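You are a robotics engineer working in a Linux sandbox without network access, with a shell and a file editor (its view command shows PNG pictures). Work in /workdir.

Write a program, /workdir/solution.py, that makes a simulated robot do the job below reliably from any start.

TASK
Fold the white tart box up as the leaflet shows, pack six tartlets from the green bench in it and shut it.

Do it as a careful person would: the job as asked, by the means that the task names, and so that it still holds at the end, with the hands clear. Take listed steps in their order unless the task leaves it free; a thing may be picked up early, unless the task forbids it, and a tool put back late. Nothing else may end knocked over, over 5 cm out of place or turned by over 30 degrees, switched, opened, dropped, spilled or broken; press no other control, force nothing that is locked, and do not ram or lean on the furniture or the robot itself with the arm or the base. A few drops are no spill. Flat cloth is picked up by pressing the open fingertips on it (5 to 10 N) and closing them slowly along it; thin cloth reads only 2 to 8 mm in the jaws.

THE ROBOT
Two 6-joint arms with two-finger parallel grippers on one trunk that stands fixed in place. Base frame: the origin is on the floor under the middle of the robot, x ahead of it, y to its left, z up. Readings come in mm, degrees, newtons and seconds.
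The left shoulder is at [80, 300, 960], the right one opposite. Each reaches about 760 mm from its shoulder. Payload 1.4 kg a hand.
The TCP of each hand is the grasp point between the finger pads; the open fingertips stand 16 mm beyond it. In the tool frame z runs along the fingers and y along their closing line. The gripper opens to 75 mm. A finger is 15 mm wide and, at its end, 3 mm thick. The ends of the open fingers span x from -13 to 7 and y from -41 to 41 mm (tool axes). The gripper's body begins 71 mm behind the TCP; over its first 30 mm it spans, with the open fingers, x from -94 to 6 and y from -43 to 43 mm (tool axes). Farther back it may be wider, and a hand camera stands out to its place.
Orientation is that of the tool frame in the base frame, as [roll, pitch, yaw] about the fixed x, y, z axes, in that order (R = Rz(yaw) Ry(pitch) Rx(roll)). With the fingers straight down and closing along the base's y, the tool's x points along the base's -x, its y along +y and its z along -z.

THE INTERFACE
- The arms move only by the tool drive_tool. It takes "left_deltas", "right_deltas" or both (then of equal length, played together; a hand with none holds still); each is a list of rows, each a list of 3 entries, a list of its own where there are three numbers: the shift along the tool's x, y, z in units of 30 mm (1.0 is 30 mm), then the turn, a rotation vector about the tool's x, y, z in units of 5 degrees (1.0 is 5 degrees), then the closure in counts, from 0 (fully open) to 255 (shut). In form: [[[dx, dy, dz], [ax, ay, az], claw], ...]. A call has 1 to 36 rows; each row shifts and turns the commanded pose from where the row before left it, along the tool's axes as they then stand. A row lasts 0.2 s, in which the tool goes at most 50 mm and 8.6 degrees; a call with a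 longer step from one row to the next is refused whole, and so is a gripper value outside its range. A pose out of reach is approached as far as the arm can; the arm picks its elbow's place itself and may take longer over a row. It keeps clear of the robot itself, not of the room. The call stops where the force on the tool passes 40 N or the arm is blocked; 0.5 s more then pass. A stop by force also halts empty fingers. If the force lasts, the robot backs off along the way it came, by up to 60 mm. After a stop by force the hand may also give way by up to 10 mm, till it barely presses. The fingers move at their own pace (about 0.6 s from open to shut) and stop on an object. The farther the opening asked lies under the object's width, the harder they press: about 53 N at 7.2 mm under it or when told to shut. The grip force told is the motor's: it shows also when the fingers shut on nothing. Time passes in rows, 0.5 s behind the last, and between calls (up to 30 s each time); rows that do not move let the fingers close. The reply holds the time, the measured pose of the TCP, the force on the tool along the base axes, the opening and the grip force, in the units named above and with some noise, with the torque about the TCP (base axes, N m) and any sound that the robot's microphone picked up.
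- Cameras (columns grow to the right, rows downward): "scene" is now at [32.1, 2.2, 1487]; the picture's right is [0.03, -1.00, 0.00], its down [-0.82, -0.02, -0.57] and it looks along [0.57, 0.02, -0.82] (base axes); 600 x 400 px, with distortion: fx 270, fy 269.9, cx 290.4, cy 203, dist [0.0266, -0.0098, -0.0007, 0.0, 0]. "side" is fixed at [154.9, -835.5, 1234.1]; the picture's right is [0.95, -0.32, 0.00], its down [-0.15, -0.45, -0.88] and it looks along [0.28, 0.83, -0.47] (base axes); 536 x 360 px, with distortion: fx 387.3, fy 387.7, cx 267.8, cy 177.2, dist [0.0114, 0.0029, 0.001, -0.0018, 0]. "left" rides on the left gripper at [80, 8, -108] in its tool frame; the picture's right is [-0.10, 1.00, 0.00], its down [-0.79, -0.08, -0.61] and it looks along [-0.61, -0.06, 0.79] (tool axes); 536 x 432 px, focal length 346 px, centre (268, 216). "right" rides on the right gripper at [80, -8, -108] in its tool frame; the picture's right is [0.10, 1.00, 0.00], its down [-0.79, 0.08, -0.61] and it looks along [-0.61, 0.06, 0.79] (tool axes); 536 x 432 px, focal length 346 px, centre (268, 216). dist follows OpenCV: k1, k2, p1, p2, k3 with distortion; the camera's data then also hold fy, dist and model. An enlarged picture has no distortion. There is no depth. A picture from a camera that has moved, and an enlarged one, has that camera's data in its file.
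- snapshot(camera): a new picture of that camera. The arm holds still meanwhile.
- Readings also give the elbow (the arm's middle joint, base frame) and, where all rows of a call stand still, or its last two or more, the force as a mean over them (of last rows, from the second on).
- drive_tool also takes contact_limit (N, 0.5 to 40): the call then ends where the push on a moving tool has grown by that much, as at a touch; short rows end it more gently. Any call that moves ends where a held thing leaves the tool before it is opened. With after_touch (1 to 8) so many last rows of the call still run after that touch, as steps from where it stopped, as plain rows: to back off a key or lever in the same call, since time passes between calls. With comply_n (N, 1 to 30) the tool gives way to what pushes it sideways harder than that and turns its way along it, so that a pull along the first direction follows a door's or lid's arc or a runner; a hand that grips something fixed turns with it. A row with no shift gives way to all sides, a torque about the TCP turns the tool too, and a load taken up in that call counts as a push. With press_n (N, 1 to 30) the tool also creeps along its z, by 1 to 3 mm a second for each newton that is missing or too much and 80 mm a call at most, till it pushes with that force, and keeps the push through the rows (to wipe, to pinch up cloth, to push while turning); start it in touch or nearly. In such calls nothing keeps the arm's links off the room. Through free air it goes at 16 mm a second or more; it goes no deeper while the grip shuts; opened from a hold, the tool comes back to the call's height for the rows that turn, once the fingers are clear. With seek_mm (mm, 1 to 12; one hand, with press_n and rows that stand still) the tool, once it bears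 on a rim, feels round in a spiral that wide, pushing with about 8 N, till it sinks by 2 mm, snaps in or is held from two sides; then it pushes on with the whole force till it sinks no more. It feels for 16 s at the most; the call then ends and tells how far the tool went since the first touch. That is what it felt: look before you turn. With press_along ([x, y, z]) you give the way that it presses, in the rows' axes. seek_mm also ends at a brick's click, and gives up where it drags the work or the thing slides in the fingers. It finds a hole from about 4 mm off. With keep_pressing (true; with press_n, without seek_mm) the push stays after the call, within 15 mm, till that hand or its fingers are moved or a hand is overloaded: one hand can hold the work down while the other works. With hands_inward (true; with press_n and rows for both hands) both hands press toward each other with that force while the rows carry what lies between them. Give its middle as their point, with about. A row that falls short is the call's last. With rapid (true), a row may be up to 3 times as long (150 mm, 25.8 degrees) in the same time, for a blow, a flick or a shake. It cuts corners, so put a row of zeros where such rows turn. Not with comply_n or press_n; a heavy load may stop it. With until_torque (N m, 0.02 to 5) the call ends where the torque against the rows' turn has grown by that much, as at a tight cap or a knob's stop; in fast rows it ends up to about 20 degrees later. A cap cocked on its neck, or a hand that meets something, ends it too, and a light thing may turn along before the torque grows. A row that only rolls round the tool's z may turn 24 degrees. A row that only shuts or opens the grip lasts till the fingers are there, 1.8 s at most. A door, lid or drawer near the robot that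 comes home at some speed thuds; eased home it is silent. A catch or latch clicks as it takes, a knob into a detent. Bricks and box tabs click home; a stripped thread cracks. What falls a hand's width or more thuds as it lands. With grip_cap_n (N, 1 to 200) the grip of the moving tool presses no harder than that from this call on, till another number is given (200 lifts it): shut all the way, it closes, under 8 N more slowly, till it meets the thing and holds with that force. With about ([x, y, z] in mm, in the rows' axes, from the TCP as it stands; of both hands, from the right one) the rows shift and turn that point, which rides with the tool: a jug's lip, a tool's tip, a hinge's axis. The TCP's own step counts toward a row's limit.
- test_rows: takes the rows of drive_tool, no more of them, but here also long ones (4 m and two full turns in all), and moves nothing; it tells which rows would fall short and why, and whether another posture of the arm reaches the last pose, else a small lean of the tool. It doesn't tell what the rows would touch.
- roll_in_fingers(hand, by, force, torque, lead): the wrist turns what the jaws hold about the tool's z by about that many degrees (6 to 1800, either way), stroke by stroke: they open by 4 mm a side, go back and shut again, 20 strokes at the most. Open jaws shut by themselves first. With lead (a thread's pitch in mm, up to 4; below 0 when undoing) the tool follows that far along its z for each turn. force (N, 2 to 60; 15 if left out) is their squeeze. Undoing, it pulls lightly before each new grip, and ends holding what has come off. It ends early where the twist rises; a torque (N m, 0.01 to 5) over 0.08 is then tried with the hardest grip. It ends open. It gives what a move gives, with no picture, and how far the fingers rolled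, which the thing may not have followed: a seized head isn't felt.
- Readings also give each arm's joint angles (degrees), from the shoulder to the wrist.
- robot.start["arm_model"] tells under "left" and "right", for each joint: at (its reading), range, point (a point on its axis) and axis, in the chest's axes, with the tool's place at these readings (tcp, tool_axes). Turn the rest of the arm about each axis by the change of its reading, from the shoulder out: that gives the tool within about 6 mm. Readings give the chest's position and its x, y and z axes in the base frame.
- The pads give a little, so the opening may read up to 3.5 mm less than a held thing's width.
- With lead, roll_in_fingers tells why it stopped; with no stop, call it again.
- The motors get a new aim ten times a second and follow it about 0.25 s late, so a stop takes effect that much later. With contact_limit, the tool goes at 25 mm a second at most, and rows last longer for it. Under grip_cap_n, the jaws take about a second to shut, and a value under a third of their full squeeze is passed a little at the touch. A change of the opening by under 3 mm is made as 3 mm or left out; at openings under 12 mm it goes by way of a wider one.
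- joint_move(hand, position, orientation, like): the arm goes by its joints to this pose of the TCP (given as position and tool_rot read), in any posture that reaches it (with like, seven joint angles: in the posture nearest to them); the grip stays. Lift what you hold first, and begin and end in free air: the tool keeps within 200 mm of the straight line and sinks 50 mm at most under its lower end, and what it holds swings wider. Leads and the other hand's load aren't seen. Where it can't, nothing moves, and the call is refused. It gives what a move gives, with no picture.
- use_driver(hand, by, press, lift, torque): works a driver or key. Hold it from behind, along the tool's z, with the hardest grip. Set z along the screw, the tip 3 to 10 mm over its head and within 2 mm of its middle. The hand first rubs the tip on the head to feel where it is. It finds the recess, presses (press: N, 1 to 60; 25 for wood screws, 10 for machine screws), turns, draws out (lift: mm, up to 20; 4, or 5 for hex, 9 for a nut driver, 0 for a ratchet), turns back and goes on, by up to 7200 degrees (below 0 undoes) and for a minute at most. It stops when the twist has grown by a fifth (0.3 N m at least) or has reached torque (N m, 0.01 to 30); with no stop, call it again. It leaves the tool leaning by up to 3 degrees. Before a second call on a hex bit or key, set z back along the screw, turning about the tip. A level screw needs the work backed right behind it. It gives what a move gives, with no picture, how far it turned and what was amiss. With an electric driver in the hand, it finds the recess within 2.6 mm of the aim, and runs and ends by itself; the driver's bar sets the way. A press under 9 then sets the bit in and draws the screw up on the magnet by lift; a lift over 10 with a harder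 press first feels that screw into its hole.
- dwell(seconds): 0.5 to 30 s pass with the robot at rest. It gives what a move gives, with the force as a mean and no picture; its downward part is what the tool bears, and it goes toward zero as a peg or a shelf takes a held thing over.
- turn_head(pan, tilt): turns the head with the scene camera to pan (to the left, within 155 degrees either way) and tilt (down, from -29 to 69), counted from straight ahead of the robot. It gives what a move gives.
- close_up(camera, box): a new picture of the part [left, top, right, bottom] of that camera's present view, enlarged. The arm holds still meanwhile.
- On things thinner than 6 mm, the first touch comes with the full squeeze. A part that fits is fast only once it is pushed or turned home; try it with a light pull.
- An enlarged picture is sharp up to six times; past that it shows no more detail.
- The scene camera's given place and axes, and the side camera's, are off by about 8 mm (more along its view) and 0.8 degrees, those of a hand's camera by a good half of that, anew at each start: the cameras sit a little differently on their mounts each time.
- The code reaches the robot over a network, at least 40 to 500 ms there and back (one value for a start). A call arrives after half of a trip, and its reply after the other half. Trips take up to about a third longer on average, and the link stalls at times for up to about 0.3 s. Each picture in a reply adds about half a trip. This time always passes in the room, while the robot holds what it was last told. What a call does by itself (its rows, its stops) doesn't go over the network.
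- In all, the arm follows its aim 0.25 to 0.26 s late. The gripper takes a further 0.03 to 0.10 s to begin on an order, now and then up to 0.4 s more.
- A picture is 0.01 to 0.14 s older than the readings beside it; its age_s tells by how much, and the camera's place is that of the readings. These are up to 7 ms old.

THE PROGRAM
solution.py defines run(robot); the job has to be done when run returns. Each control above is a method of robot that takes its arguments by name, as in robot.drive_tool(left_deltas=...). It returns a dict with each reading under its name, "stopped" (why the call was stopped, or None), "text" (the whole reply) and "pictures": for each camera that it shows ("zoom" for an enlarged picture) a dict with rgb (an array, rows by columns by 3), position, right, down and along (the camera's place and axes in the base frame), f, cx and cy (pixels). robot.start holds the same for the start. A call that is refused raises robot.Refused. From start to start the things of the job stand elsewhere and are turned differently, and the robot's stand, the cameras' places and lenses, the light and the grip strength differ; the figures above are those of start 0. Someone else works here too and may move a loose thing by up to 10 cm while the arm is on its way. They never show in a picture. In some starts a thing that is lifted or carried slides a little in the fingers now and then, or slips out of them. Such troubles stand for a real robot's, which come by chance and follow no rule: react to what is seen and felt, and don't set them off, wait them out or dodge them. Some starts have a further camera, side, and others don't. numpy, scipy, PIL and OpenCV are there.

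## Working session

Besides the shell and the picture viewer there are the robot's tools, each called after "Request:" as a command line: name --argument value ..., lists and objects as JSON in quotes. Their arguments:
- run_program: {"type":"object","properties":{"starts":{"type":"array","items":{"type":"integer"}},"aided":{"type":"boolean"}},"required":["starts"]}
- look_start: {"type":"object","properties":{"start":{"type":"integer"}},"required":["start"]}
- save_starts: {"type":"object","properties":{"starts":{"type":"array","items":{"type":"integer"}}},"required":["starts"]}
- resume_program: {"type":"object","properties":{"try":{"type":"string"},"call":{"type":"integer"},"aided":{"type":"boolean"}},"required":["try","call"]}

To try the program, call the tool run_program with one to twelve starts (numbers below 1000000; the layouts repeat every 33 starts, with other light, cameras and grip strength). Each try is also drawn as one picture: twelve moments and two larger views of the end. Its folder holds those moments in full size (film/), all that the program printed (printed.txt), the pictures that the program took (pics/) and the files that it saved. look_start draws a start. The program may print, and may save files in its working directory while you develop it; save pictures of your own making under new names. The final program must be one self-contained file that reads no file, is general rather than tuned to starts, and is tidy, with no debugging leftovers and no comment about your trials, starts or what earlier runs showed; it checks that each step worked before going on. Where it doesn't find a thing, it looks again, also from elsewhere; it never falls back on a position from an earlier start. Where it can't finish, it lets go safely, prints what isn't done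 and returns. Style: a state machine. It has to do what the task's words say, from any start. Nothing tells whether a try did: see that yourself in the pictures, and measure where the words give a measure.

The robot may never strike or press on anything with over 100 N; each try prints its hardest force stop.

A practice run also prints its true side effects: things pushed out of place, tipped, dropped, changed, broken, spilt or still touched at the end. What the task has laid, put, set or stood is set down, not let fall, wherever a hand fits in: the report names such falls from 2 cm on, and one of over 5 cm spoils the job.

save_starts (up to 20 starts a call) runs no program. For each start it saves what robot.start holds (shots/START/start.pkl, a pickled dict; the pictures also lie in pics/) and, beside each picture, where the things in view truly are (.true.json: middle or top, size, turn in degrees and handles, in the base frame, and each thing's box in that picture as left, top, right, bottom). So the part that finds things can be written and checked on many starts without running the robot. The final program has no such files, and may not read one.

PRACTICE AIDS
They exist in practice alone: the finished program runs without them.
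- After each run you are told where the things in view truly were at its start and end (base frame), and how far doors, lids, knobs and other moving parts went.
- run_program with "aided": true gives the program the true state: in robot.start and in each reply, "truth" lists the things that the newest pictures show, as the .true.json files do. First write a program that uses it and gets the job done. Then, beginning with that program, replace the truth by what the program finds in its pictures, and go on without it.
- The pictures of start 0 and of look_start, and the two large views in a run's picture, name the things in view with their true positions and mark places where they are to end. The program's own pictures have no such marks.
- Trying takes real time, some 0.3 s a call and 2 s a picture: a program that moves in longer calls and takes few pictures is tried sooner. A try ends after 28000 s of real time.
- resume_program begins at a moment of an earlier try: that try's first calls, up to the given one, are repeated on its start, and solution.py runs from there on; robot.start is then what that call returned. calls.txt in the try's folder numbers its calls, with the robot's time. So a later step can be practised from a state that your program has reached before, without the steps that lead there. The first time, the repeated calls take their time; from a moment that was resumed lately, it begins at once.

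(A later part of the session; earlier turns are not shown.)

```bash
cd /workdir && cat src/h_pack.py
```

```text
# ------------------------------------------------------------------ the tartlets

SLOTS = np.array([(x, y, 0.) for x in (-57, 57, 0) for y in (-26, 31)])
BENCH_WIDTH, TRAY_WIDTH, HOLD_WIDTH = 68., 55., 47.
# The jaws close on a tartlet to a set opening, where its crust presses back with 1 to 3 N. A short last step keeps them from overshooting.
NEAR_WIDTH, GRIP_WIDTH = 48.7, 44.5
TRAY_TILTS, BENCH_TILTS = (0, 8, 16, 24), (0, 8, 16, 24, 31, 38, 43, 46, 48.5, 50)


def round_tartlet(spot, ground, tilt, way):
    """The hand's pose round a tartlet: the fingers lean out by tilt along the heading way, and close level."""
    z = heading(way) * sin(tilt) - UP * cos(tilt)
    height = 3 + TIP * cos(tilt) + 7 * sin(tilt)
    return pose([*spot, ground + 14] - z * (height - 14) / cos(tilt), frame(z, -heading(way)))


def hand_gap(arm, T, width, things):
    """The gap between things and an arm whose fingers are taken as the tapering plates that they are."""
    x, y, z = apply(invert(T), things[:, :3]).T
    out = np.abs(y) - width / 2
    heel, thickness = np.interp(z, [-56, -45, TIP], [-97, -64, -9]), np.interp(z, [-60, -15, TIP], [26, 7, 3])
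    fingers = np.max([z - TIP, -71 - z, x - 7, .72 * (heel - x), -out, out - thickness], 0) - things[:, 3]
    return min(fingers.min(), gap_between(arm.balls(T, width)[FINGER_BALLS:], things))


class Packing(Folding):
    """Moving tartlets: out of the blank's way, and into the tray."""

    def on_floor(self, spot):
        return apply(invert(self.box.place), [*spot, BENCH])[:2]

    def in_tray(self, spot):
        return self.locked() and (np.abs(self.on_floor(spot)) < (100, 76)).all()

    def ground(self, spot):
        return BENCH + CARD * self.in_tray(spot)

    def opening_at(self, spot):
        return TRAY_WIDTH if self.in_tray(spot) else BENCH_WIDTH

    def slots(self):
        return apply(self.box.place, SLOTS)[:, :2]

    def seated(self, spot):
        return cdist([spot], self.slots()).min() < 14

    def in_the_way(self, spot, margin=0):
        x, y = self.work_places()[0][:2, 3]
        return spot[0] < x + 230 + margin and spot[1] < y + 260 + margin

    def around(self, tartlets):
        """Balls on the box and on these tartlets."""
        rims = [apply(self.box.panel(name), RIM_POINT[RIM_PANEL == index]) for index, name in enumerate(NAMES)]
        card = np.vstack(rims + [self.box.points()])
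        card = card[card[:, 2] > BENCH + 8]
        return np.vstack([np.c_[card, np.full(len(card), 2.)], tartlet_balls(tartlets) - [0, 0, 0, 2]])

    def others(self, spot):
        return [other for other in self.tartlets if other is not spot]

    def plan_hold(self, arm, spot, tilt, width, things):
        """The room that the hand has round a tartlet at spot, and its best heading there."""
        other, ground = self.other(arm), self.ground(spot)
        things = things[np.linalg.norm(things[:, :2] - spot, axis=1) < 260]

        def room(way):
            path = [shift(z=z) @ round_tartlet(spot, ground, tilt, way) for z in (0, 25, 65)]
            least = min(arm.leeway(path, width, other), 8)
            return least if least < 0 or not len(things) else min(least, *(hand_gap(arm, T, width, things) * .7 for T in path))

        outward = bearing(spot - arm_base(arm.hand)[:2])
        return max((room(outward + swing) - abs(swing) / 400, outward + swing) for swing in range(-110, 111, 10))

    def plan_transfer(self, spot, targets, others):
        """The arm, tilt and headings with which a tartlet is best taken past others to one of the targets; None if there are none.
        After mishaps, reach to spare counts for more and the choice is varied."""
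        things, plans, dice = self.around(others), [], np.random.default_rng(self.mishaps)
        for arm in self.left, self.right:
            for tilt in TRAY_TILTS if any(map(self.in_tray, [spot, *targets])) else BENCH_TILTS:
                room, way = self.plan_hold(arm, spot, tilt, self.opening_at(spot), things)
                T = round_tartlet(spot, self.ground(spot), tilt, way)
                outward = heading(bearing(spot - arm_base(arm.hand)[:2]))
                spare = np.mean([joint_room(arm.solve(shift(*more * outward) @ T)) > 1 for more in (5, 10, 15, 20)])
                merit = (2 + self.mishaps) * spare - tilt / 30 + dice.normal(0, min(self.mishaps, 3) / 2)
                for rank, target in enumerate(targets if room > 1 else []):
                    room_there, way_there = self.plan_hold(arm, target, tilt, HOLD_WIDTH, things)
                    if room_there > (3.5 if self.in_tray(target) else 1):
                        plans.append((merit + min(room + 2, room_there, 7) - rank / 3, (arm, tilt, spot, way, target, way_there)))
        for _, plan in sorted(plans, key=lambda plan: -plan[0])[:12]:
            with suppress(Setback):
                self.carrying_path(*plan, things)
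                return plan
        return None

    def free_spots(self, spot, gap):
        """Places on the bench that are this far from the box and well clear of the other tartlets."""
        grid = np.array([(x, y) for x in np.arange(self.edge + 42, 600, 18) for y in np.arange(-60, 420, 18.)])
        free = (cdist(grid, self.box.points()[:, :2]).min(1) > gap) & (cdist(grid, self.others(spot) + [(0, 0)]).min(1) > 78)
        return [place for place in grid[free] if self.on_bench(place, 36)]

    def carrying_path(self, arm, tilt, spot, way, target, way_there, things):
        """Poses from spot to target, each between them as low as lets the hand and the tartlet pass well over the things."""
        start, goal = round_tartlet(spot, self.ground(spot), tilt, way), round_tartlet(target, self.ground(target) + 1, tilt, way_there)
        other, load = self.other(arm), tartlet_balls([spot], self.ground(spot))
        load[:, :3] = apply(invert(start), load[:, :3])
        line = [blend(start, goal, t) for t in np.linspace(0, 1, int(apart(start, goal)[0] / 14) + 2)]

        def gap(T):
            return min(hand_gap(arm, T, HOLD_WIDTH, things), gap_between(np.c_[apply(T, load[:, :3]), load[:, 3]], things))

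        def lift(T):
            for least in 15, 10:
                for z in range(16, 135, 4):
                    if arm.room(shift(z=z) @ T, HOLD_WIDTH, other) > .8 and gap(shift(z=z) @ T) > least:
                        return z
            raise Setback('there is no clear way for the tartlet')

        path = [shift(z=z) @ T for z, T in zip(maximum_filter1d([lift(T) for T in line], 5), line)]
        if arm.leeway(path, HOLD_WIDTH, other) < .8 or min(map(gap, path)) < 8:
            raise Setback('there is no clear way for the tartlet')
        return [start] + path + [goal]

    def sight_tartlet(self, arm, spot):
        """The foot of the tartlet that should be at spot, as the hand's own camera sees it."""
        (view, _), ground = self.hand_view(arm), self.ground(spot)
        seen = tartlets_in(view, spot[0] + np.arange(-70, 70.), spot[1] + np.arange(-70, 70.), ground)
        nearest = min(seen, key=lambda other: np.linalg.norm(other - spot), default=None)
        if nearest is None or np.linalg.norm(nearest - spot) > 18:
            raise Setback('the tartlet is not where it was')
        return tartlet_fit(view, np.r_[nearest, ground], 1)

    def sight_load(self, arm, foot):
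        """The foot of the tartlet between the jaws, which should be at foot."""
        view, _ = self.hand_view(arm)
        _, redness, _, seen = view.plan(foot[0] + np.arange(-60, 61.), foot[1] + np.arange(-60, 61.), foot[2] + FILLING_HEIGHT)
        log(' red', 100 * fruit_in(redness, seen)[48:73, 48:73].mean())
        if fruit_in(redness, seen)[48:73, 48:73].mean() < .2:
            raise Setback('there is no tartlet between the jaws')
        for side in 1, -1:
            finger = [(x, side * (arm.opening / 2 + y), z) for x, y, z in ((7, -2, TIP + 2), (-13, -2, TIP + 2), (7, 8, TIP), (-60, -2, -45), (7, 30, -45))]
            cv2.fillConvexPoly(view.open, cv2.convexHull(view.project(apply(arm.pose, finger)).astype(np.int32)), 0)
        return tartlet_fit(view, foot, 2)

    def lower(self, arm, T):
        """Lets the hand down to T, with a stop just above it to work off the joints' lag. There their lead is taken away, or they would creep."""
        self.move(arm, [shift(z=max(arm.aim[2, 3] - T[2, 3] - 4, 18)) @ T, shift(z=5) @ T], step=7)
        self.settle(arm, 3)
        self.move(arm, T, step=3)
        if arm.pose[2, 3] - T[2, 3] > 2:
            self.settle(arm, 1)
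        arm.way[:] = 0
        self.move(arm, arm.aim, rest=0)

    def grasp(self, arm):
        """Closes the jaws lightly. The last step is made in rows that creep upward, as a row that only shuts may squeeze on."""
        self.move(arm, arm.aim, width=NEAR_WIDTH, yielding=True)
        arm.width = GRIP_WIDTH
        self.send(arm, [(arm.command @ shift(z=-.1 * count), GRIP_WIDTH) for count in range(1, 7)], yielding=True)

    def transfer(self, arm, tilt, spot, way, target, way_there):
        """Picks a tartlet up with a light grip, carries it low and sets it down."""
        log('transfer', arm.hand, tilt, spot, way, target, way_there)
        things, hover = self.around(self.others(spot)), round_tartlet(spot, self.ground(spot), tilt, way)
        self.reach(arm, shift(z=62 if self.in_tray(spot) else 42) @ hover, self.opening_at(spot))
        self.settle(arm)
        foot = self.sight_tartlet(arm, spot)
        log(' sight', foot - np.r_[spot, self.ground(spot)])
        start, *path, goal = self.carrying_path(arm, tilt, foot[:2], way, target, way_there, things)
        self.lower(arm, round_tartlet(foot[:2], foot[2], tilt, way))
        self.grasp(arm)
        self.show(arm, 'picked')
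        load = apply(invert(arm.pose), foot) * [1, 0, 1]
        arm.way_down = path[-1:] + [goal]
        self.move(arm, path, step=16, twist=5, yielding=True)
        self.settle(arm)
        slide = (self.sight_load(arm, apply(arm.pose, load)) - apply(arm.pose, load)) * [1, 1, 0]
        arm.way_down = path[::-1] + [start]
        self.confirm()
        load += arm.pose[:3, :3].T @ slide * np.clip(np.linalg.norm(slide) / 10, .5, 1)
        log(' load', load, slide)
        arm.way_down = shift(*np.r_[target, self.ground(target) + 1] - apply(goal, load)) @ goal
        self.lower(arm, arm.way_down)
        self.show(arm, 'set')
        self.let_go(arm, TRAY_WIDTH, 62 * UP)
        self.show(arm, 'left')

    def vacancies(self, slots, others):
        """Where a tartlet can go: at each of these slots that is empty, or a little beside it if one of the others stands close."""
        others = others + [(0, 0)]
        empty = [slot for slot in slots if cdist([slot], others).min() > 38]
        steps = [self.box.place[:2, :2] @ (x, y) for x in range(-9, 10, 3) for y in range(-9, 10, 3)]
        places = [max((slot + step for step in steps),
                      key=lambda place: min(cdist([place], others).min(), 56) - np.linalg.norm(place - slot) / 3) for slot in empty]
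        return [place for place in places if cdist([place], others).min() > 50]

    def plan_room(self, margin=0):
        """A transfer of a tartlet from where the box is to be folded to a free part of the bench, or None."""
        for spot in sorted((spot for spot in self.tartlets if self.in_the_way(spot, margin)), key=lambda spot: -spot[1]):
            free = [place for place in self.free_spots(spot, 80) if not self.in_the_way(place, 35)]
            free.sort(key=lambda place: np.linalg.norm(place - spot) / 3 + abs(np.linalg.norm(place - arm_base('left')[:2]) - 400))
            if plan := self.plan_transfer(spot, free[:30:5], self.others(spot)):
                return plan
        return None

    def make_room(self):
        if not (plan := self.plan_room()):
            raise Setback('no hand can take the tartlets out of the way')
        self.transfer(*plan)

    def with_room(self, step):
        """Takes a step of the folding, unless a tartlet has come into its way and has to be moved first."""
        if plan := self.plan_room(-25):
            self.transfer(*plan)
        else:
            step()

    def plan_packing(self):
        """Makes sure that a hand fits at each slot once the slots before it are filled."""
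        for count, slot in enumerate(self.slots()):
            things = self.around(self.slots()[:count])
            if not any(self.plan_hold(arm, slot, tilt, HOLD_WIDTH, things)[0] > 4 for arm in (self.right, self.left) for tilt in TRAY_TILTS[::-1]):
                raise Setback('no pose of the hand will do for packing')

    def plan_relay(self, spot, targets, others):
        """A transfer to a place on the bench from where the tartlet can be taken on to one of the targets."""
        free = sorted(self.free_spots(spot, 62), key=lambda place: np.linalg.norm(place - arm_base('right')[:2] - (200, 0)))
        for place in free[:12:3]:
            if (plan := self.plan_transfer(spot, [place], others)) and self.plan_transfer(place, targets, others):
                return plan
        return None

    def pack_next(self):
        """Puts one more tartlet into the tray, at first into its corners; one that is too far off is first brought nearer."""
        loose = sorted((spot for spot in self.tartlets if not self.seated(spot)),
                       key=lambda spot: (not self.in_tray(spot), np.linalg.norm(spot - arm_base('right')[:2])))
        for slots in self.slots()[:4], self.slots():
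            for planner in self.plan_transfer, self.plan_relay:
                for spot in loose:
                    targets = self.vacancies(slots, self.others(spot))
                    if targets and (plan := planner(spot, targets, self.others(spot))):
                        return self.transfer(*plan)
        raise Setback('no hand can bring another tartlet to the box')
```

```bash
cd /workdir && cat src/d_rig.py
```

```text
# ------------------------------------------------------------------ moving the arms

OPEN = 75.
STIFFNESS = np.radians([80, 80, 80, 10, 10, 10])
FRICTION = {'left': [.35, .3, .45, 1.25, 1.15, .85], 'right': [.46, .3, .45, 1.35, .98, 1.02]}
LOAD_FRICTION = np.array([0, 3.4, 2.4, 0, 0, 0]) / 1000
SAG = np.array([0, -.09, -.3, .03, -.05, 0])
COMMAND_RANGE = (LOWER + [.4, .4, -5, .4, .4, .4], UPPER - .4)
# The robot's deck reaches this far (x, y, z); right of NEIGHBOURS (y, z) other things stand on the bench.
DECK = np.array([162., 430., 895.])
NEIGHBOURS = (-610., 870.)
WRIST_BALLS = [(68, 76, 35), (76, 27, 37), (0, 0, 54)]
FOREARM_BALLS = [(70, -45, 32), (85, 0, 28), (120, -45, 40), (170, -50, 60)]
FINGER_BALLS = 10
CELL = 4.
PLAN_X, PLAN_Y = np.arange(120, 900, CELL), np.arange(-800, 560, CELL)
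FENCE_LEAN = .5


class Setback(Exception):
    """A step did not go as planned."""


def hand_hull(width):
    """Corner points of the hand behind its fingertips; the last eight are the camera's."""
    finger = [(6, 26, -55), (6, 26, -71), (-97, 26, -71), (-97, 8, -58), (-56, 12, -40), (-56, 0, -40)]
    points = [(x, side * (width / 2 + y), z) for side in (1, -1) for x, y, z in finger]
    points += [(x, y, z) for x in (-94, 6) for y in (-43, 43) for z in (-71, -101)]
    points += [(-44 + 31 * cos(a), 31 * sin(a), z) for a in range(0, 360, 45) for z in (-135, -200)]
    points += [(80 + x, y, -108 + z) for x in (-18, 18) for y in (-24, 24) for z in (-18, 18)]
    return np.array(points, float)


def hand_balls(width):
    """Balls (x, y, z, radius) that cover the hand, those of the fingers first."""
    finger = [(-2, 2, 8, 9), (-6, 3, -10, 13), (-14, 3, -30, 19), (-30, 3, -48, 22), (-59, 0, -73, 33)]
    body = [(-25, 0, -86, 38), (-67, 0, -88, 43), (-42, 0, -130, 31), (-42, 0, -169, 28), (35, 0, -122, 14), (85, 0, -114, 24)]
    return np.array([(x, side * (width / 2 + y), z, r) for side in (1, -1) for x, y, z, r in finger] + body, float)


def joint_room(q):
    return min((q - LOWER).min(), (UPPER - q).min())


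def gap_between(a, b):
    return (cdist(a[:, :3], b[:, :3]) - a[:, 3, None] - b[:, 3]).min()


def best(candidates, score, what):
    """The candidate with the highest score; a score of None rules one out."""
    scored = [(value, i) for i, candidate in enumerate(candidates) if (value := score(candidate)) is not None]
    if not scored:
        raise Setback(f'no pose of the hand will do for {what}')
    return candidates[max(scored)[1]]


def fingertips(point, x, z=(0, 0, -1)):
    """The tool's pose with the middle of its fingertips at this point."""
    return pose(point, frame(z, x)) @ shift(z=-TIP)


def row(A, B, width):
    step = invert(A) @ B
    return [(step[:3, 3] / 30).tolist(), (rotvec(step[:3, :3]) / 5).tolist(), float(np.clip(255 * (1 - width / OPEN), 0, 255))]


class Arm:
    """One arm: where its tool truly is, and the commands that make up for its soft, rubbing joints."""

    def __init__(self, hand, reading):
        self.hand = hand
        self.offsets = np.zeros(6)
        self.mount = np.eye(4)
        self.fence = np.full(len(PLAN_Y), PLAN_X[-1])
        self.way_down, self.adrift = None, True
        self.width = reading[hand + '_grip_width']
        self.read(reading)
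        self.anchor(read_pose(reading, hand))

    def read(self, reading):
        self.joints = inverse(self.hand, read_pose(reading, self.hand))
        self.opening = reading[self.hand + '_grip_width']

    def anchor(self, command):
        """Starts afresh from a commanded pose that is known."""
        self.command = command
        self.goal = self.joints.copy()
        self.way = np.clip((inverse(self.hand, command) - self.joints - SAG) / self.band(self.joints), -1, 1)
        self.push, self.trim = np.zeros(3), np.zeros((2, 6))

    def place(self, q):
        return self.mount @ forward(self.hand, q + self.offsets)

    def solve(self, T):
        return inverse(self.hand, invert(self.mount) @ T) - self.offsets

    @property
    def pose(self):
        return self.place(self.joints)

    @property
    def aim(self):
        return self.place(self.goal)

    def band(self, q):
        """How far each joint trails its command."""
        T, points, axes = linkage(self.hand, q)
        lever = apply(T, [-30, 0, -110]) - points
        return FRICTION[self.hand] + LOAD_FRICTION * np.abs(lever[:, 1] * axes[:, 0] - lever[:, 0] * axes[:, 1])

    def lead(self, T, push):
        """The command under which the tool moves on to T and pushes with this force at its fingertips."""
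        q = self.solve(T)
        self.way = np.clip(self.way + (q - self.goal) / .15, -1, 1)
        self.goal, self.push = q, push
        ahead = (self.band(q) + np.where(self.way > 0, *self.trim)) * self.way
        return forward(self.hand, np.clip(q + SAG + ahead + self.give(q) @ push, *COMMAND_RANGE))

    def give(self, q):
        """How far each joint gives per newton on the fingertips."""
        tool, points, axes = linkage(self.hand, q)
        return np.cross(axes, apply(tool, [0, 0, TIP]) - points) / 1000 / STIFFNESS[:, None]

    def lag(self):
        """The further push that would bring the tool to its aim."""
        return np.linalg.lstsq(self.give(self.goal), self.goal - self.joints, rcond=None)[0]

    def cover(self, q, width):
        """Balls that cover the arm at these joint angles, as the motors reckon it."""
        T, (_, shoulder, elbow, wrist, centre, _), axes = linkage(self.hand, q)
        hand = hand_balls(width)
        hand[:, :3] = apply(T, hand[:, :3])
        links = [[*(wrist + a * unit(end - wrist) + b * cross(unit(end - wrist), axes[3])), radius]
                 for end, balls in ((centre, WRIST_BALLS), (elbow, FOREARM_BALLS)) for a, b, radius in balls]
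        return np.vstack([hand, links, np.c_[np.linspace(elbow, shoulder, 4), np.full(4, 50.)]])

    def balls(self, T, width):
        """Balls that cover the arm where it truly is."""
        balls = self.cover(self.solve(T) + self.offsets, width)
        return np.c_[apply(self.mount, balls[:, :3]), balls[:, 3]]

    def sweep(self, path, width):
        path = [item if isinstance(item, tuple) else (item, width) for item in path]
        return np.vstack([self.cover(self.solve(T), opening) for T, opening in path])

    def room(self, T, width, rival=None, things=None):
        """A rough margin (degrees, or some mm) of a pose to the joints' limits, the robot, the room, the other arm and things."""
        q = self.solve(T)
        room = joint_room(q)
        if room < 0:
            return room
        corners, (tool, (_, shoulder, elbow, *_), _) = hand_hull(width), linkage(self.hand, q)
        (x, y, z), read = apply(T, corners).T, apply(tool, corners)
        robot = min((np.abs(read) - DECK).max(1).min(), np.hypot(x, y).min() - 90,
                    cdist(read, [shoulder, (shoulder + elbow) / 2, elbow]).min() - 65)
        fence = np.interp(y, PLAN_Y, self.fence) + FENCE_LEAN * (z - BENCH) - x
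        aside = np.maximum(y - NEIGHBOURS[0], z - NEIGHBOURS[1])
        room = min(room, robot / 2 + 3, (z.min() - BENCH - CARD) / 2 + 2, fence.min() / 4, aside.min() / 4)
        if rival is not None and room >= 0:
            room = min(room, gap_between(self.cover(q, width), rival) / 3)
        if things is not None and len(things) and room >= 0:
            room = min(room, gap_between(self.balls(T, width), things) / 3)
        return room

    def leeway(self, path, width, rival=None, things=None):
        """The least room along a path of poses, or of (pose, opening) pairs."""
        least = np.inf
        for item in path:
            least = min(least, self.room(*(item if isinstance(item, tuple) else (item, width)), rival, things))
            if least < 0:
                break
        return least


class Rig:
    """The robot's two arms."""

    def __init__(self, robot):
        self.robot = robot
        self.reading = robot.start
        self.clicks = 0
        self.left, self.right = Arm('left', robot.start), Arm('right', robot.start)

    def partner(self, arm):
        return self.left if arm is self.right else self.right

    def other(self, arm):
        """Balls that cover the other arm."""
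        other = self.partner(arm)
        return other.cover(other.goal, other.width)

    def take(self, reading):
        self.reading = reading
        self.clicks += sum(line.count('click') for line in reading['text'].splitlines() if line.startswith('heard'))
        self.left.read(reading)
        self.right.read(reading)

    def send(self, arm, commands, yielding=False, **options):
        """Drives through (commanded pose, opening) pairs. A grip that gives is no reason to stop if it is the other hand's, or with yielding."""
        other = self.partner(arm)
        while commands:
            steps = [(arm.command, 0)]
            for T, width in commands:
                start = steps[-1][0]
                distance, angle = apart(start, T)
                count = int(max(distance / 48, angle / 8.3)) + 1
                steps += [(blend(start, T, (i + 1) / count), width) for i in range(count)]
            rows = [row(A, B, width) for (A, _), (B, width) in zip(steps, steps[1:37])]
            self.take(self.robot.drive_tool(**{arm.hand + '_deltas': rows}, **options))
            arm.command, commands, stopped = steps[len(rows)][0], steps[len(rows) + 1:], self.reading['stopped']
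            if stopped and 'held thing left' in stopped and (yielding or other.hand in stopped):
                holding = [(other.command, other.width)]
                for each in arm, other:
                    each.command, each.adrift = read_pose(self.reading, each.hand), True
                self.send(other, holding, yielding=True)
                commands = steps[int(re.search(r'\d+', stopped)[0]):]
            elif stopped or 'out of reach' in self.reading['text']:
                for each in self.left, self.right:
                    each.anchor(read_pose(self.reading, each.hand))
                    each.adrift = True
                raise Setback(stopped or 'a row fell short')

    def passable(self, arm, points):
        """Whether the robot, by its own test, would go through these (pose, opening, push) points."""
        twin = copy(arm)
        commands = [(twin.lead(T, push), width) for T, width, push in points]
        steps = [(arm.command, 0)] + commands[::-(len(commands) // 36 + 1)][::-1]
        rows = [row(A, B, width) for (A, _), (B, width) in zip(steps, steps[1:])]
        return 'fall short' not in self.robot.test_rows(**{arm.hand + '_deltas': rows})['text']

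    def bearable(self, arm, points):
        """The share of their push that points can have before the command would lie in the robot itself."""
        return next((share for share in (1, .9, .8, .7, .6, .5)
                     if self.passable(arm, [(T, width, 1.1 * share * push) for T, width, push in points])), .4)

    def move(self, arm, path, width=None, push=None, step=25, twist=6, rest=1, **options):
        """Takes the tool along true poses; an item of the path may also be (pose, opening) or (pose, opening, push)."""
        if width is not None:
            arm.width = width
        last = (arm.aim, arm.width, arm.push)
        points = []
        for item in path if isinstance(path, list) else [path]:
            T, opening, force = (*item, None)[:3] if isinstance(item, tuple) else (item, None, None)
            opening = last[1] if opening is None else opening
            force = np.array(force if force is not None else last[2] if push is None else push, float)
            distance, angle = apart(last[0], T)
            count = int(max(distance / step, angle / twist, np.linalg.norm(force - last[2]) / 3) - 1e-6) + 1
            points += [(blend(last[0], T, t), last[1] + t * (opening - last[1]), last[2] + t * (force - last[2]))
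                       for t in np.arange(1, count + 1) / count]
            last = (T, opening, force)
        if min(joint_room(arm.solve(T)) for T, _, _ in points) < .5:
            raise Setback('a pose is out of reach')
        share = self.bearable(arm, points) if np.linalg.norm(last[2]) > 5 else 1
        log(*['  share', arm.hand, share] * (share < 1))
        commands = [(arm.lead(T, share * force), opening) for T, opening, force in points]
        arm.width = last[1]
        self.send(arm, commands + commands[-1:] * rest, **options)

    def track(self, arm, path, most, **options):
        """Follows a path under a load, item by item, pushing as hard as the lag shows to be needed, up to most."""
        for item in path:
            push = arm.push + .8 * arm.lag()
            self.move(arm, [item], push=push * min(1, most / max(np.linalg.norm(push), 1e-6)), **options)

    def jump(self, arm, T):
        """Goes by the joints to a pose in free air, which also makes the commanded pose known again."""
        q = arm.solve(T)
        command = forward(arm.hand, q)
        self.take(self.robot.joint_move(
            hand=arm.hand, position=command[:3, 3].tolist(), like=np.insert(q, 2, 0).tolist(),
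            orientation=Rotation.from_matrix(command[:3, :3]).as_euler('xyz', degrees=True).tolist()))
        arm.anchor(command)
        arm.adrift = False

    def settle(self, arm, tries=2):
        """Works off what is left of the joints' lag in free air, and trims their lead for the moves that follow."""
        for _ in range(tries):
            error, band = arm.goal - arm.joints, arm.band(arm.goal)
            self.note(arm, error, band)
            if np.abs(error / [1, 1, 1, 2, 2, 3]).max() < .12:
                return
            lacking = np.where(np.abs(arm.way) > .9, error * np.sign(arm.way), 0)
            arm.trim += np.where([arm.way > 0, arm.way < 0], lacking, np.minimum(lacking, 0))
            arm.trim = np.clip(arm.trim, -.8 * band, .8 * band)
            arm.way = np.where((lacking <= 0) & (np.abs(error) > .08), np.sign(error), arm.way)
            T = arm.lead(arm.aim, arm.push)
            self.send(arm, [(blend(arm.command, T, .5), arm.width), (T, arm.width), (T, arm.width)])

    def route(self, arm, corners):
        """Poses on the way through these, going evenly by the joints."""
        poses = []
        for A, B in zip(corners, corners[1:]):
            distance, angle = apart(A, B)
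            count = int(max(distance / 32, angle / 6.5)) + 1
            poses += [arm.place(q) for q in np.linspace(arm.solve(A), arm.solve(B), count + 1)[1:]]
        return poses

    def detours(self, arm, start, goal):
        """Corners of ways from start to goal: straight, over the top, then ever more roundabout."""
        for here, there in (0, 0), (40, 0), (0, 40), (40, 40), (90, 40), (40, 90), (90, 90), (150, 150):
            yield [shift(z=here) @ start] * (here > 0) + [shift(z=there) @ goal] * (there > 0) + [goal]
        dice = np.random.default_rng(0)
        for spread in np.linspace(.3, 1.5, 300):
            first, last = (shift(*dice.normal(0, 25 * spread, 2), dice.uniform(0, 90)) @ T @ shift(z=-dice.uniform(0, 50))
                           for T in (start, goal))
            middle = (arm.solve(start) + arm.solve(goal)) / 2 + dice.normal([0, -12, 0, 0, 0, 0], spread * np.array([20, 12, 15, 25, 25, 25]))
            yield [first, arm.place(np.clip(middle, LOWER + 5, UPPER - 5)), last, goal]

    def clear_ways(self, arm, T, width, rival, things):
        """Ways to T that keep clear of things and of rival (balls), or near their ends at least as clear as these are."""
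        ends = [(E, arm.room(E, width, rival), gap_between(arm.balls(E, width), things)) for E in (arm.aim, T)]

        def clear(P):
            slack = [(room + apart(P, E)[0] / 20 - 1, gap + apart(P, E)[0] / 8 - 4) for E, room, gap in ends]
            room, gap = np.min(slack + [(4, 10)], axis=0)
            return (joint_room(arm.solve(P)) > .6 and arm.room(P, width, rival) >= room
                    and gap_between(arm.balls(P, width), things) >= gap)

        for corners in self.detours(arm, arm.aim, T):
            if all(map(clear, corners)) and all(map(clear, poses := self.route(arm, [arm.aim] + corners))):
                yield poses

    def travel(self, arm, T, width, things):
        """Goes through free air to T. Where the arms are too close for the usual margins, the robot's own test decides."""
        arm.trim[:] = 0
        for rival, shrunk in (self.other(arm), 0), (None, 4):
            for poses in islice(self.clear_ways(arm, T, max(width, arm.width), rival, things - [0, 0, 0, shrunk]), 12):
                if self.passable(arm, [(P, width, np.zeros(3)) for P in poses]):
                    return self.move(arm, poses, width=width, push=(0, 0, 0), step=45, twist=8, rest=0, grip_cap_n=200)
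                log('  impassable', arm.hand, shrunk)
        raise Setback('there is no clear way for the hand')
```

```bash
cd /workdir && cat src/j_job.py src/f_hands.py src/z_run.py; cat dev/lab.py
```

```text
# ------------------------------------------------------------------ the job as a state machine

State = namedtuple('State', 'goal reached action tries')


class Job(Shutting):
    """In each state the robot looks, and acts till it sees the state's goal reached; then it goes on to the next state."""

    def __init__(self, robot):
        super().__init__(robot)
        self.state, self.tries, self.surveyed, self.informed = 0, 0, False, False
        self.packed_at = np.eye(4)

    def states(self):
        def folding(name, least, action, tries):
            return State(f'folding the {name}', lambda: self.box.angles[name] >= least, partial(self.with_room, action), tries)

        def slack_wings():
            return [name for name in WINGS if self.box.angles[name] < 88]

        return [
            State('finding the box and the tartlets', lambda: self.surveyed, self.survey, 5),
            State('making room for the box', lambda: not any(map(self.in_the_way, self.tartlets)), self.make_room, 12),
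            *[folding(name, 73, partial(self.raise_side, name), 12) for name in SIDES],
            *[folding(name, 68, partial(self.fold_front_ear, name), 10) for name in ('far front ear', 'near front ear')],
            folding('inner wall', 22, self.start_inner_wall, 12),
            State('locking the front wall', self.locked, partial(self.with_room, self.roll_front), 10),
            *[folding(name, 78, partial(self.fold_back_ear, name), 10) for name in ('far back ear', 'near back ear')],
            folding('back wall', 30, self.raise_back, 8),
            State('folding the wings', lambda: not slack_wings(), lambda: self.fold_wings(slack_wings()), 8),
            State('folding the flap', lambda: self.box.angles['flap'] >= 52, self.fold_flap, 8),
            State('packing the six tartlets', lambda: sum(map(self.seated, self.tartlets)) == 6, self.pack, 30),
            State('shutting the box', lambda: lid_slope(self.box) < 2.5, self.shut, 8),
        ]

    def survey(self):
        self.aim_head()
        self.find_blank()
        self.calibrate()
        if len(self.tartlets) != 6:
            raise Setback('six tartlets are not to be seen')
        self.surveyed = True

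    def observe(self):
        with suppress(Setback):
            self.park(self.right)
        self.park(self.left)
        self.park(self.right)
        if self.surveyed:
            self.look()
            self.find_tartlets()
            if self.locked():
                self.box = self.box.bent(LOCKED)
        self.informed = True

    def recover(self):
        """Sets down what the hands hold, lets go and backs off."""
        for arm in self.right, self.left:
            if arm.way_down is not None and arm.opening > 1:
                with suppress(Setback, self.robot.Refused):
                    self.move(arm, arm.way_down, push=(0, 0, 0), step=12, twist=4)
            if arm.pose[2, 3] < BENCH + 150:
                with suppress(Setback, self.robot.Refused):
                    arm.goal = arm.joints.copy()
                    self.let_go(arm, np.clip(arm.opening + 12, 60, OPEN) * (arm.opening > 1), -75 * arm.aim[:3, 2])
            arm.way_down = None

    def work(self):
        states = self.states()
        while self.state < len(states):
            state = states[self.state]
            if self.informed and state.reached():
                self.state, self.tries, self.awkward = self.state + 1, 0, []
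                self.mark(state.goal)
            elif self.tries == state.tries:
                print('Not done:', '; '.join(state.goal for state in states[self.state:]))
                return
            else:
                self.tries += 1
                try:
                    if not self.informed:
                        self.observe()
                    if not state.reached():
                        self.informed = False
                        state.action()
                        self.observe()
                        self.mishaps = 0
                except (Setback, self.robot.Refused) as trouble:
                    print(f'Setback in {state.goal}: {trouble}')
                    self.trouble(trouble)
                    self.awkward += [self.box.place] if self.surveyed else []
                    self.mishaps += 1
                    self.recover()
        print('The box is folded, packed and shut.')

# ------------------------------------------------------------------ taking hold of the card


def along_panel(angle, depth, along=0., lean=0., flip=1):
    """In a crease's frame: the fingers lie along a panel that stands at this angle, their tips at depth from the crease."""
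    return spin([0, -1, 0], angle) @ pose([depth, along, 0], turn(UP, lean) @ frame([-1, 0, 0], [0, flip, 0])) @ shift(z=-TIP)


def astride(tilt, inner, width, along, lean, flip):
    """In a crease's frame: one fingertip stands on the card at x = inner, and the hand is tipped inward about it."""
    return shift(inner, along, CARD / 2) @ spin([0, -1, 0], tilt) @ shift(width / 2) @ along_panel(90, 0, 0, lean, flip)


def jaws_at_edge(crease, span, slope, skew, overlap, choice):
    """Pose and opening of jaws at this slope that reach over the edge of a panel which still lies askew between them."""
    gap = overlap * np.tan(np.radians(skew))
    across = shift(z=gap / 2 - span * sin(skew))
    return crease @ spin([0, -1, 0], slope) @ across @ along_panel(0, span * cos(skew) - overlap, *choice), gap


def leading_tip(inward, height, tilt, width, along, lean, flip):
    """In a crease's frame: the inner fingertip is at this place, and the fingers point inward by tilt."""
    return shift(-inward, along, height) @ spin([0, -1, 0], 90 - tilt) @ shift(z=-width / 2) @ along_panel(0, 0, 0, lean, flip)


class Hands(Sight):
    """Pressing on the box, pinching it and carrying it."""

    def standing(self, *spared):
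        """Balls on the tartlets and on the card that stands off the bench, but for these panels."""
        card = self.box.points(spared)
        card = card[card[:, 2] > BENCH + 12]
        return np.vstack([np.c_[card, np.zeros(len(card))], tartlet_balls(self.tartlets)])

    def approach(self, arm, far, near, width, confirm=True):
        """Brings a hand by way of far to near, just short of the box."""
        self.reach(arm, far, width)
        if confirm:
            self.confirm()
        self.move(arm, near)
        self.settle(arm)

    def withdraw(self, arm, step):
        """Shifts the hand by as much of this step as the arm allows."""
        for part in 1, .8, .6, .4, .2:
            T = shift(*np.multiply(step, part)) @ arm.aim
            if joint_room(arm.solve(T)) > 1 and arm.room(T, arm.width) > min(arm.room(arm.aim, arm.width), 1) - .4:
                return self.move(arm, T, push=(0, 0, 0), rest=0)

    def let_go(self, arm, width, step):
        self.move(arm, arm.aim, width=width, push=(0, 0, 0), rest=3, grip_cap_n=200, yielding=True)
        arm.way_down = None
        self.withdraw(arm, step)

    def check_pinch(self, arm, what, thinnest=1, thickest=8):
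        self.show(arm, 'pinch')
        if not thinnest < arm.opening < thickest:
            raise Setback(f'the jaws did not close on the {what}')

    def plan_press(self, arm, spots, rival):
        """A pose of the shut hand with its fingertips on one of these spots, as upright as may be."""
        things = self.standing()

        def place(choice):
            spot, tilt, swing, roll = choice
            way = heading(bearing(spot - arm_base(arm.hand)) + swing) * sin(tilt) - UP * cos(tilt)
            return fingertips(spot, heading(roll), way)

        def score(choice):
            T = place(choice)
            room = min(arm.leeway([T, shift(z=45) @ T], 0, rival, things), (apply(T, hand_hull(0))[:, 2].min() - BENCH - 18) / 2)
            return min(room, 10) - .12 * choice[1] if room > 3 else None

        return place(best([(spot, tilt, swing, roll) for spot in spots for tilt in (0, 15, 25, 35, 45)
                           for swing in (range(-90, 91, 30) if tilt else (0,)) for roll in range(0, 360, 30)], score, 'holding the box'))

    def press(self, arm, T, force, confirm=True):
        """Sets the shut fingertips down at T and pushes down."""
        self.approach(arm, shift(z=40) @ T, shift(z=9) @ T, 0, confirm)
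        T = shift(z=-3) @ T
        self.move(arm, [T, (T, None, -force * UP)], step=5, rest=0)
        self.show(arm, 'press')

    def release(self, arm):
        self.move(arm, arm.aim, push=(0, 0, 0), rest=0)
        self.withdraw(arm, 45 * UP)

    def plan_grip(self, arms, walls, places):
        """An arm, and a pose in which it pinches one of these walls and can hold the box at places: (place, rival's balls)."""
        things = self.standing(*(name for name in PANELS if name not in hanging_on('back wall')))

        def place(choice):
            _, wall, *grip = choice
            return self.box.crease(wall) @ shift(-3 * (wall == 'front wall')) @ along_panel(self.box.angles[wall], 30, *grip)

        def score(choice):
            arm, T = choice[0], place(choice)
            room = arm.leeway([T, shift(z=50) @ T], 24, self.other(arm), things)
            for P, rival in places:
                room = min(room, arm.room(P @ invert(self.box.place) @ T, 3, rival)) if room > 3 else room
            return min(room, 12) - .03 * abs(choice[3]) - .01 * abs(choice[2]) if room > 3 else None

        choice = best([(arm, wall, along, lean, flip) for arm in arms for wall in walls for along in (-35, -18, 0, 18, 35)
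                       for lean in (-50, -40, -30, -20, 20, 30, 40, 50) for flip in (1, -1)], score, 'holding the box')
        return choice[0], place(choice)

    def grip(self, arm, T):
        """Comes down on an upright wall and pinches it."""
        self.approach(arm, shift(z=50) @ T, shift(z=35) @ T, 24)
        self.move(arm, T, step=7)
        self.move(arm, T, width=0, rest=4)
        self.check_pinch(arm, 'wall', 1, 13)

    def carry(self, arm, target, lift=3):
        """Takes the box that the arm holds to target, just over the bench."""
        start, grip = self.box.place, invert(self.box.place) @ arm.aim
        self.expect(self.box.moved(target))
        self.move(arm, [shift(z=lift) @ blend(start, target, t) @ grip for t in np.linspace(0, 1, 10)] + [target @ grip], step=15, twist=4)
        arm.way_down = levelled(target) @ grip

    def will_do(self, place, plan):
        """Whether the box has room at place, and plan finds poses for the hands there."""
        box, self.box = self.box, self.box.moved(place)
        try:
            x, y, _ = self.box.points().T
            return x.min() > DECK[0] + 6 and (np.interp(y, PLAN_Y, self.left.fence) - x).min() > 5 and plan() is not None
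        except Setback:
            return False
        finally:
            self.box = box

    def ready(self, plan, places, walls, tolerance=22, lift=3):
        """Whether the box lies about at one of these places, so that plan works. If not, it is carried by one of these walls
        to a place that will do. Places where the step has gone wrong twice come last."""
        def awkward(place):
            return sum(alike(place, other, 9) for other in self.awkward) // 2

        here = self.box.place
        nearby = [here] * any(alike(here, place, tolerance) for place in places)
        for place in sorted(nearby + [place for place in places if not alike(here, place, 9)], key=awkward):
            if not self.will_do(place, plan):
                continue
            if place is here:
                return True
            try:
                arm, T = self.plan_grip((self.left, self.right), walls, [(blend(here, place, t), None) for t in (.5, 1)])
            except Setback:
                continue
            log('bring', place[:2, 3], bearing(place[:, 0]))
            self.grip(arm, T)
            self.carry(arm, place, lift)
            self.let_go(arm, 24, 50 * UP)
            return False
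        raise Setback('there is no place for the box where the hands can work on it')

def run(robot):
    Job(robot).work()
import pickle,zlib,time
LOG = open('log.txt', 'w')
np.set_printoptions(precision=1, suppress=True, linewidth=200)
def log(*a):
    if not a: return
    print(*[round(float(x),1) if isinstance(x,(float,np.floating)) else x for x in a], file=LOG); LOG.flush()
RESUME=None;TRACE=12
def short(k): return ''.join(x[0] for x in k.split())
class Counter:
    def __init__(s,robot,n): s._r=robot; s.n=n; s.start=robot.start; s.Refused=robot.Refused; s.known={}; s.B=None; s.tilt=0; s.tarts=[]; s.t=0; s.note(robot.start)
    def note(s,r):
        s.t=r.get('time',s.t)
        for t in r.get('truth',[]):
            if 'now' in t and 'tart box' in t['name']:
                s.known[t['name'][15:].replace('right','near').replace('left','far').replace('lid wing','wing').replace('lid flap','flap').replace('tuck ','')]=t['now']
            if t['name']=='white tart box': s.B=pose([t['centre'][0],t['centre'][1],750],turn(UP,t['yaw'])) if t['tilt']<6 else pose(t['centre'],turn(UP,t['yaw'])@turn([1,0,0],t['tilt']))@shift(z=-1.4); s.tilt=t['tilt']
        ta=[t['centre']+[t['tilt']] for t in r.get('truth',[]) if t['name']=='tartlet']
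        if ta: s.tarts=ta
        if r.get('stopped'): log('  !!',r['stopped'][:150])
        for l in r.get('text','').split('\n'):
            if any(k in l for k in('sound','hear','click','short','thud')): log('  !!',l[:160])
    def __getattr__(s,k):
        f=getattr(s._r,k)
        def g(**kw):
            s.n+=1; B=s.B; r=f(**kw); s.note(r)
            if 'pictures' in r and r['pictures']: s.pic=list(r['pictures'].values())[0]
            if B is not None and np.linalg.norm(s.B[:3,3]-B[:3,3])>TRACE: log('  ~moved',(s.B[:2,3]-B[:2,3]).round(),k,where())
            return r
        return g
def where(tb=None):
    import traceback
    return [f.name+':'+str(f.lineno) for f in (traceback.extract_tb(tb) if tb else traceback.extract_stack()) if f.name not in('g','send','move','run','main','<module>','withdraw','where','<lambda>','work') and 'solution' in f.filename][-3:]
KINDS=('Arm','Box','Lens')
def dump(o):
    if type(o).__name__ in KINDS: return (type(o).__name__,{k:dump(v) for k,v in o.__dict__.items()})
    return o
def undump(o):
    if isinstance(o,tuple) and len(o)==2 and isinstance(o[0],str) and o[0] in KINDS:
        x=object.__new__(globals()[o[0]]); x.__dict__.update({k:undump(v) for k,v in o[1].items()}); return x
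    return o
class Lab:
    "mixin for experiments: compares with the truth, marks for resuming"
    G=np.eye(4);verbose=False;watch=()
    def __init__(s,robot):
        s.marks={};s.looks=[];s.t0=time.time()
        if RESUME:
            d=pickle.loads(zlib.decompress(RESUME[1])); s.robot=Counter(robot,RESUME[0]); s.robot.known,s.robot.B,s.robot.tarts=d.pop('_truth')
            s.__dict__.update({k:undump(v) for k,v in d.items()}); s.reading=robot.start
        else: super().__init__(Counter(robot,0))
    def mark(s,name):
        d={k:dump(v) for k,v in s.__dict__.items() if k not in('robot','marks','reading','looks','result','t0','verbose','watch','setbacks','sightings')}; d['_truth']=(s.robot.known,s.robot.B,s.robot.tarts)
        s.marks[s.robot.n]=(s.robot.n,zlib.compress(pickle.dumps(d))); pickle.dump(s.marks,open('marks.pkl','wb')); log(f'@{s.robot.n}',name,f't={s.robot.t:.0f}/{time.time()-s.t0:.0f}')
    def trouble(s,e):
        log('SETBACK',str(e)[:110],where(e.__traceback__),s.truth());s.setbacks=getattr(s,'setbacks',0)+1
        if s.setbacks>s.patience: raise SystemExit('patience')
    patience=5
    def truth(s):
        R=s.robot
        if R.B is None: return ''
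        return f"box{R.B[:2,3].round()} y{bearing(R.B[:,0])%360:.0f} t{R.tilt:.0f} "+' '.join(f"{short(k)}={v:.0f}" for k,v in R.known.items() if (k in s.unsure or k in s.watch))
    def show(s,arm,tag=''):
        B=invert(s.box.place if s.robot.B is None else s.G@s.robot.B); M=arm.pose; w=arm.opening
        if tag in('picked','set','left'):
            t=np.array(s.robot.tarts);p=apply(s.G,t[:,:3]);i=np.linalg.norm(p-M[:3,3],axis=1).argmin();H=frame(UP,-M[:3,0])
            return log('   >',tag,'tart-tcp',H.T@(p[i]-M[:3,3]),'in box',apply(B,p[i]).round(),'tilt',t[i,3],'err',H.T@(M[:3,3]-arm.aim[:3,3]),'w',w,'g',s.reading[arm.hand+'_gripper_force'])
        log('   >',tag,arm.hand[0],'tips',apply(B@M,[0,w/2,16]).round(),apply(B@M,[0,-w/2,16]).round() if w>4 else '','err',(B[:3,:3]@(M[:3,3]-arm.aim[:3,3])).round(),'F',(B[:3,:3]@s.reading[arm.hand+'_ft_force']).round(),'w',w,'g',round(s.reading[arm.hand+'_gripper_force']),s.truth())
    def note(s,arm,error,band):
        open('settle.txt','a').write(' '.join(map(str,[SIGN[arm.hand],*np.r_[arm.goal,error,band,arm.way,arm.trim.ravel()].round(2)]))+'\n')
    def adjust(s):
        super().adjust()
        if s.robot.B is not None: s.G=s.box.place@invert(s.robot.B)
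    def report(s,view,box,agreed,shown,lifted):
        R=s.robot;T=None if R.B is None else Box(s.G@R.B,dict(R.known))
        pic={**R.pic,'rgb':cv2.imencode('.png',R.pic['rgb'])[1]}
        s.looks.append(dict(n=R.n,pic=pic,camera=view.camera,open=np.packbits(view.open>0),guess=dump(s.box),before=dump(s.before),unsure=s.unsure,lifted=lifted,truth=dump(T),found=dump(box)))
        pickle.dump(s.looks,open('looks.pkl','wb'))
        names=[k for k in NAMES if k in s.unsure or (T and abs(T.angles[k]-box.angles[k])>(4,8)[k in('wall top','inner wall')])]
        log(f' {"conf" if lifted=="confirm" else "look"}{R.n} {agreed/(shown+10):.2f}',box.place[:2,3].round(),round(bearing(box.place[:,0])%360),'e',offset(T.place,box.place)[[0,1,5]].round() if T else '',
            ' '.join(f"{short(k)}={box.angles[k]:.0f}"+(f"({T.angles[k]:.0f})" if T else '') for k in names))

def run(robot):
    s=X(robot)
    try: s.main()
    except (Exception,SystemExit) as e: log('FAILED',repr(e)[:200],where(e.__traceback__))
```

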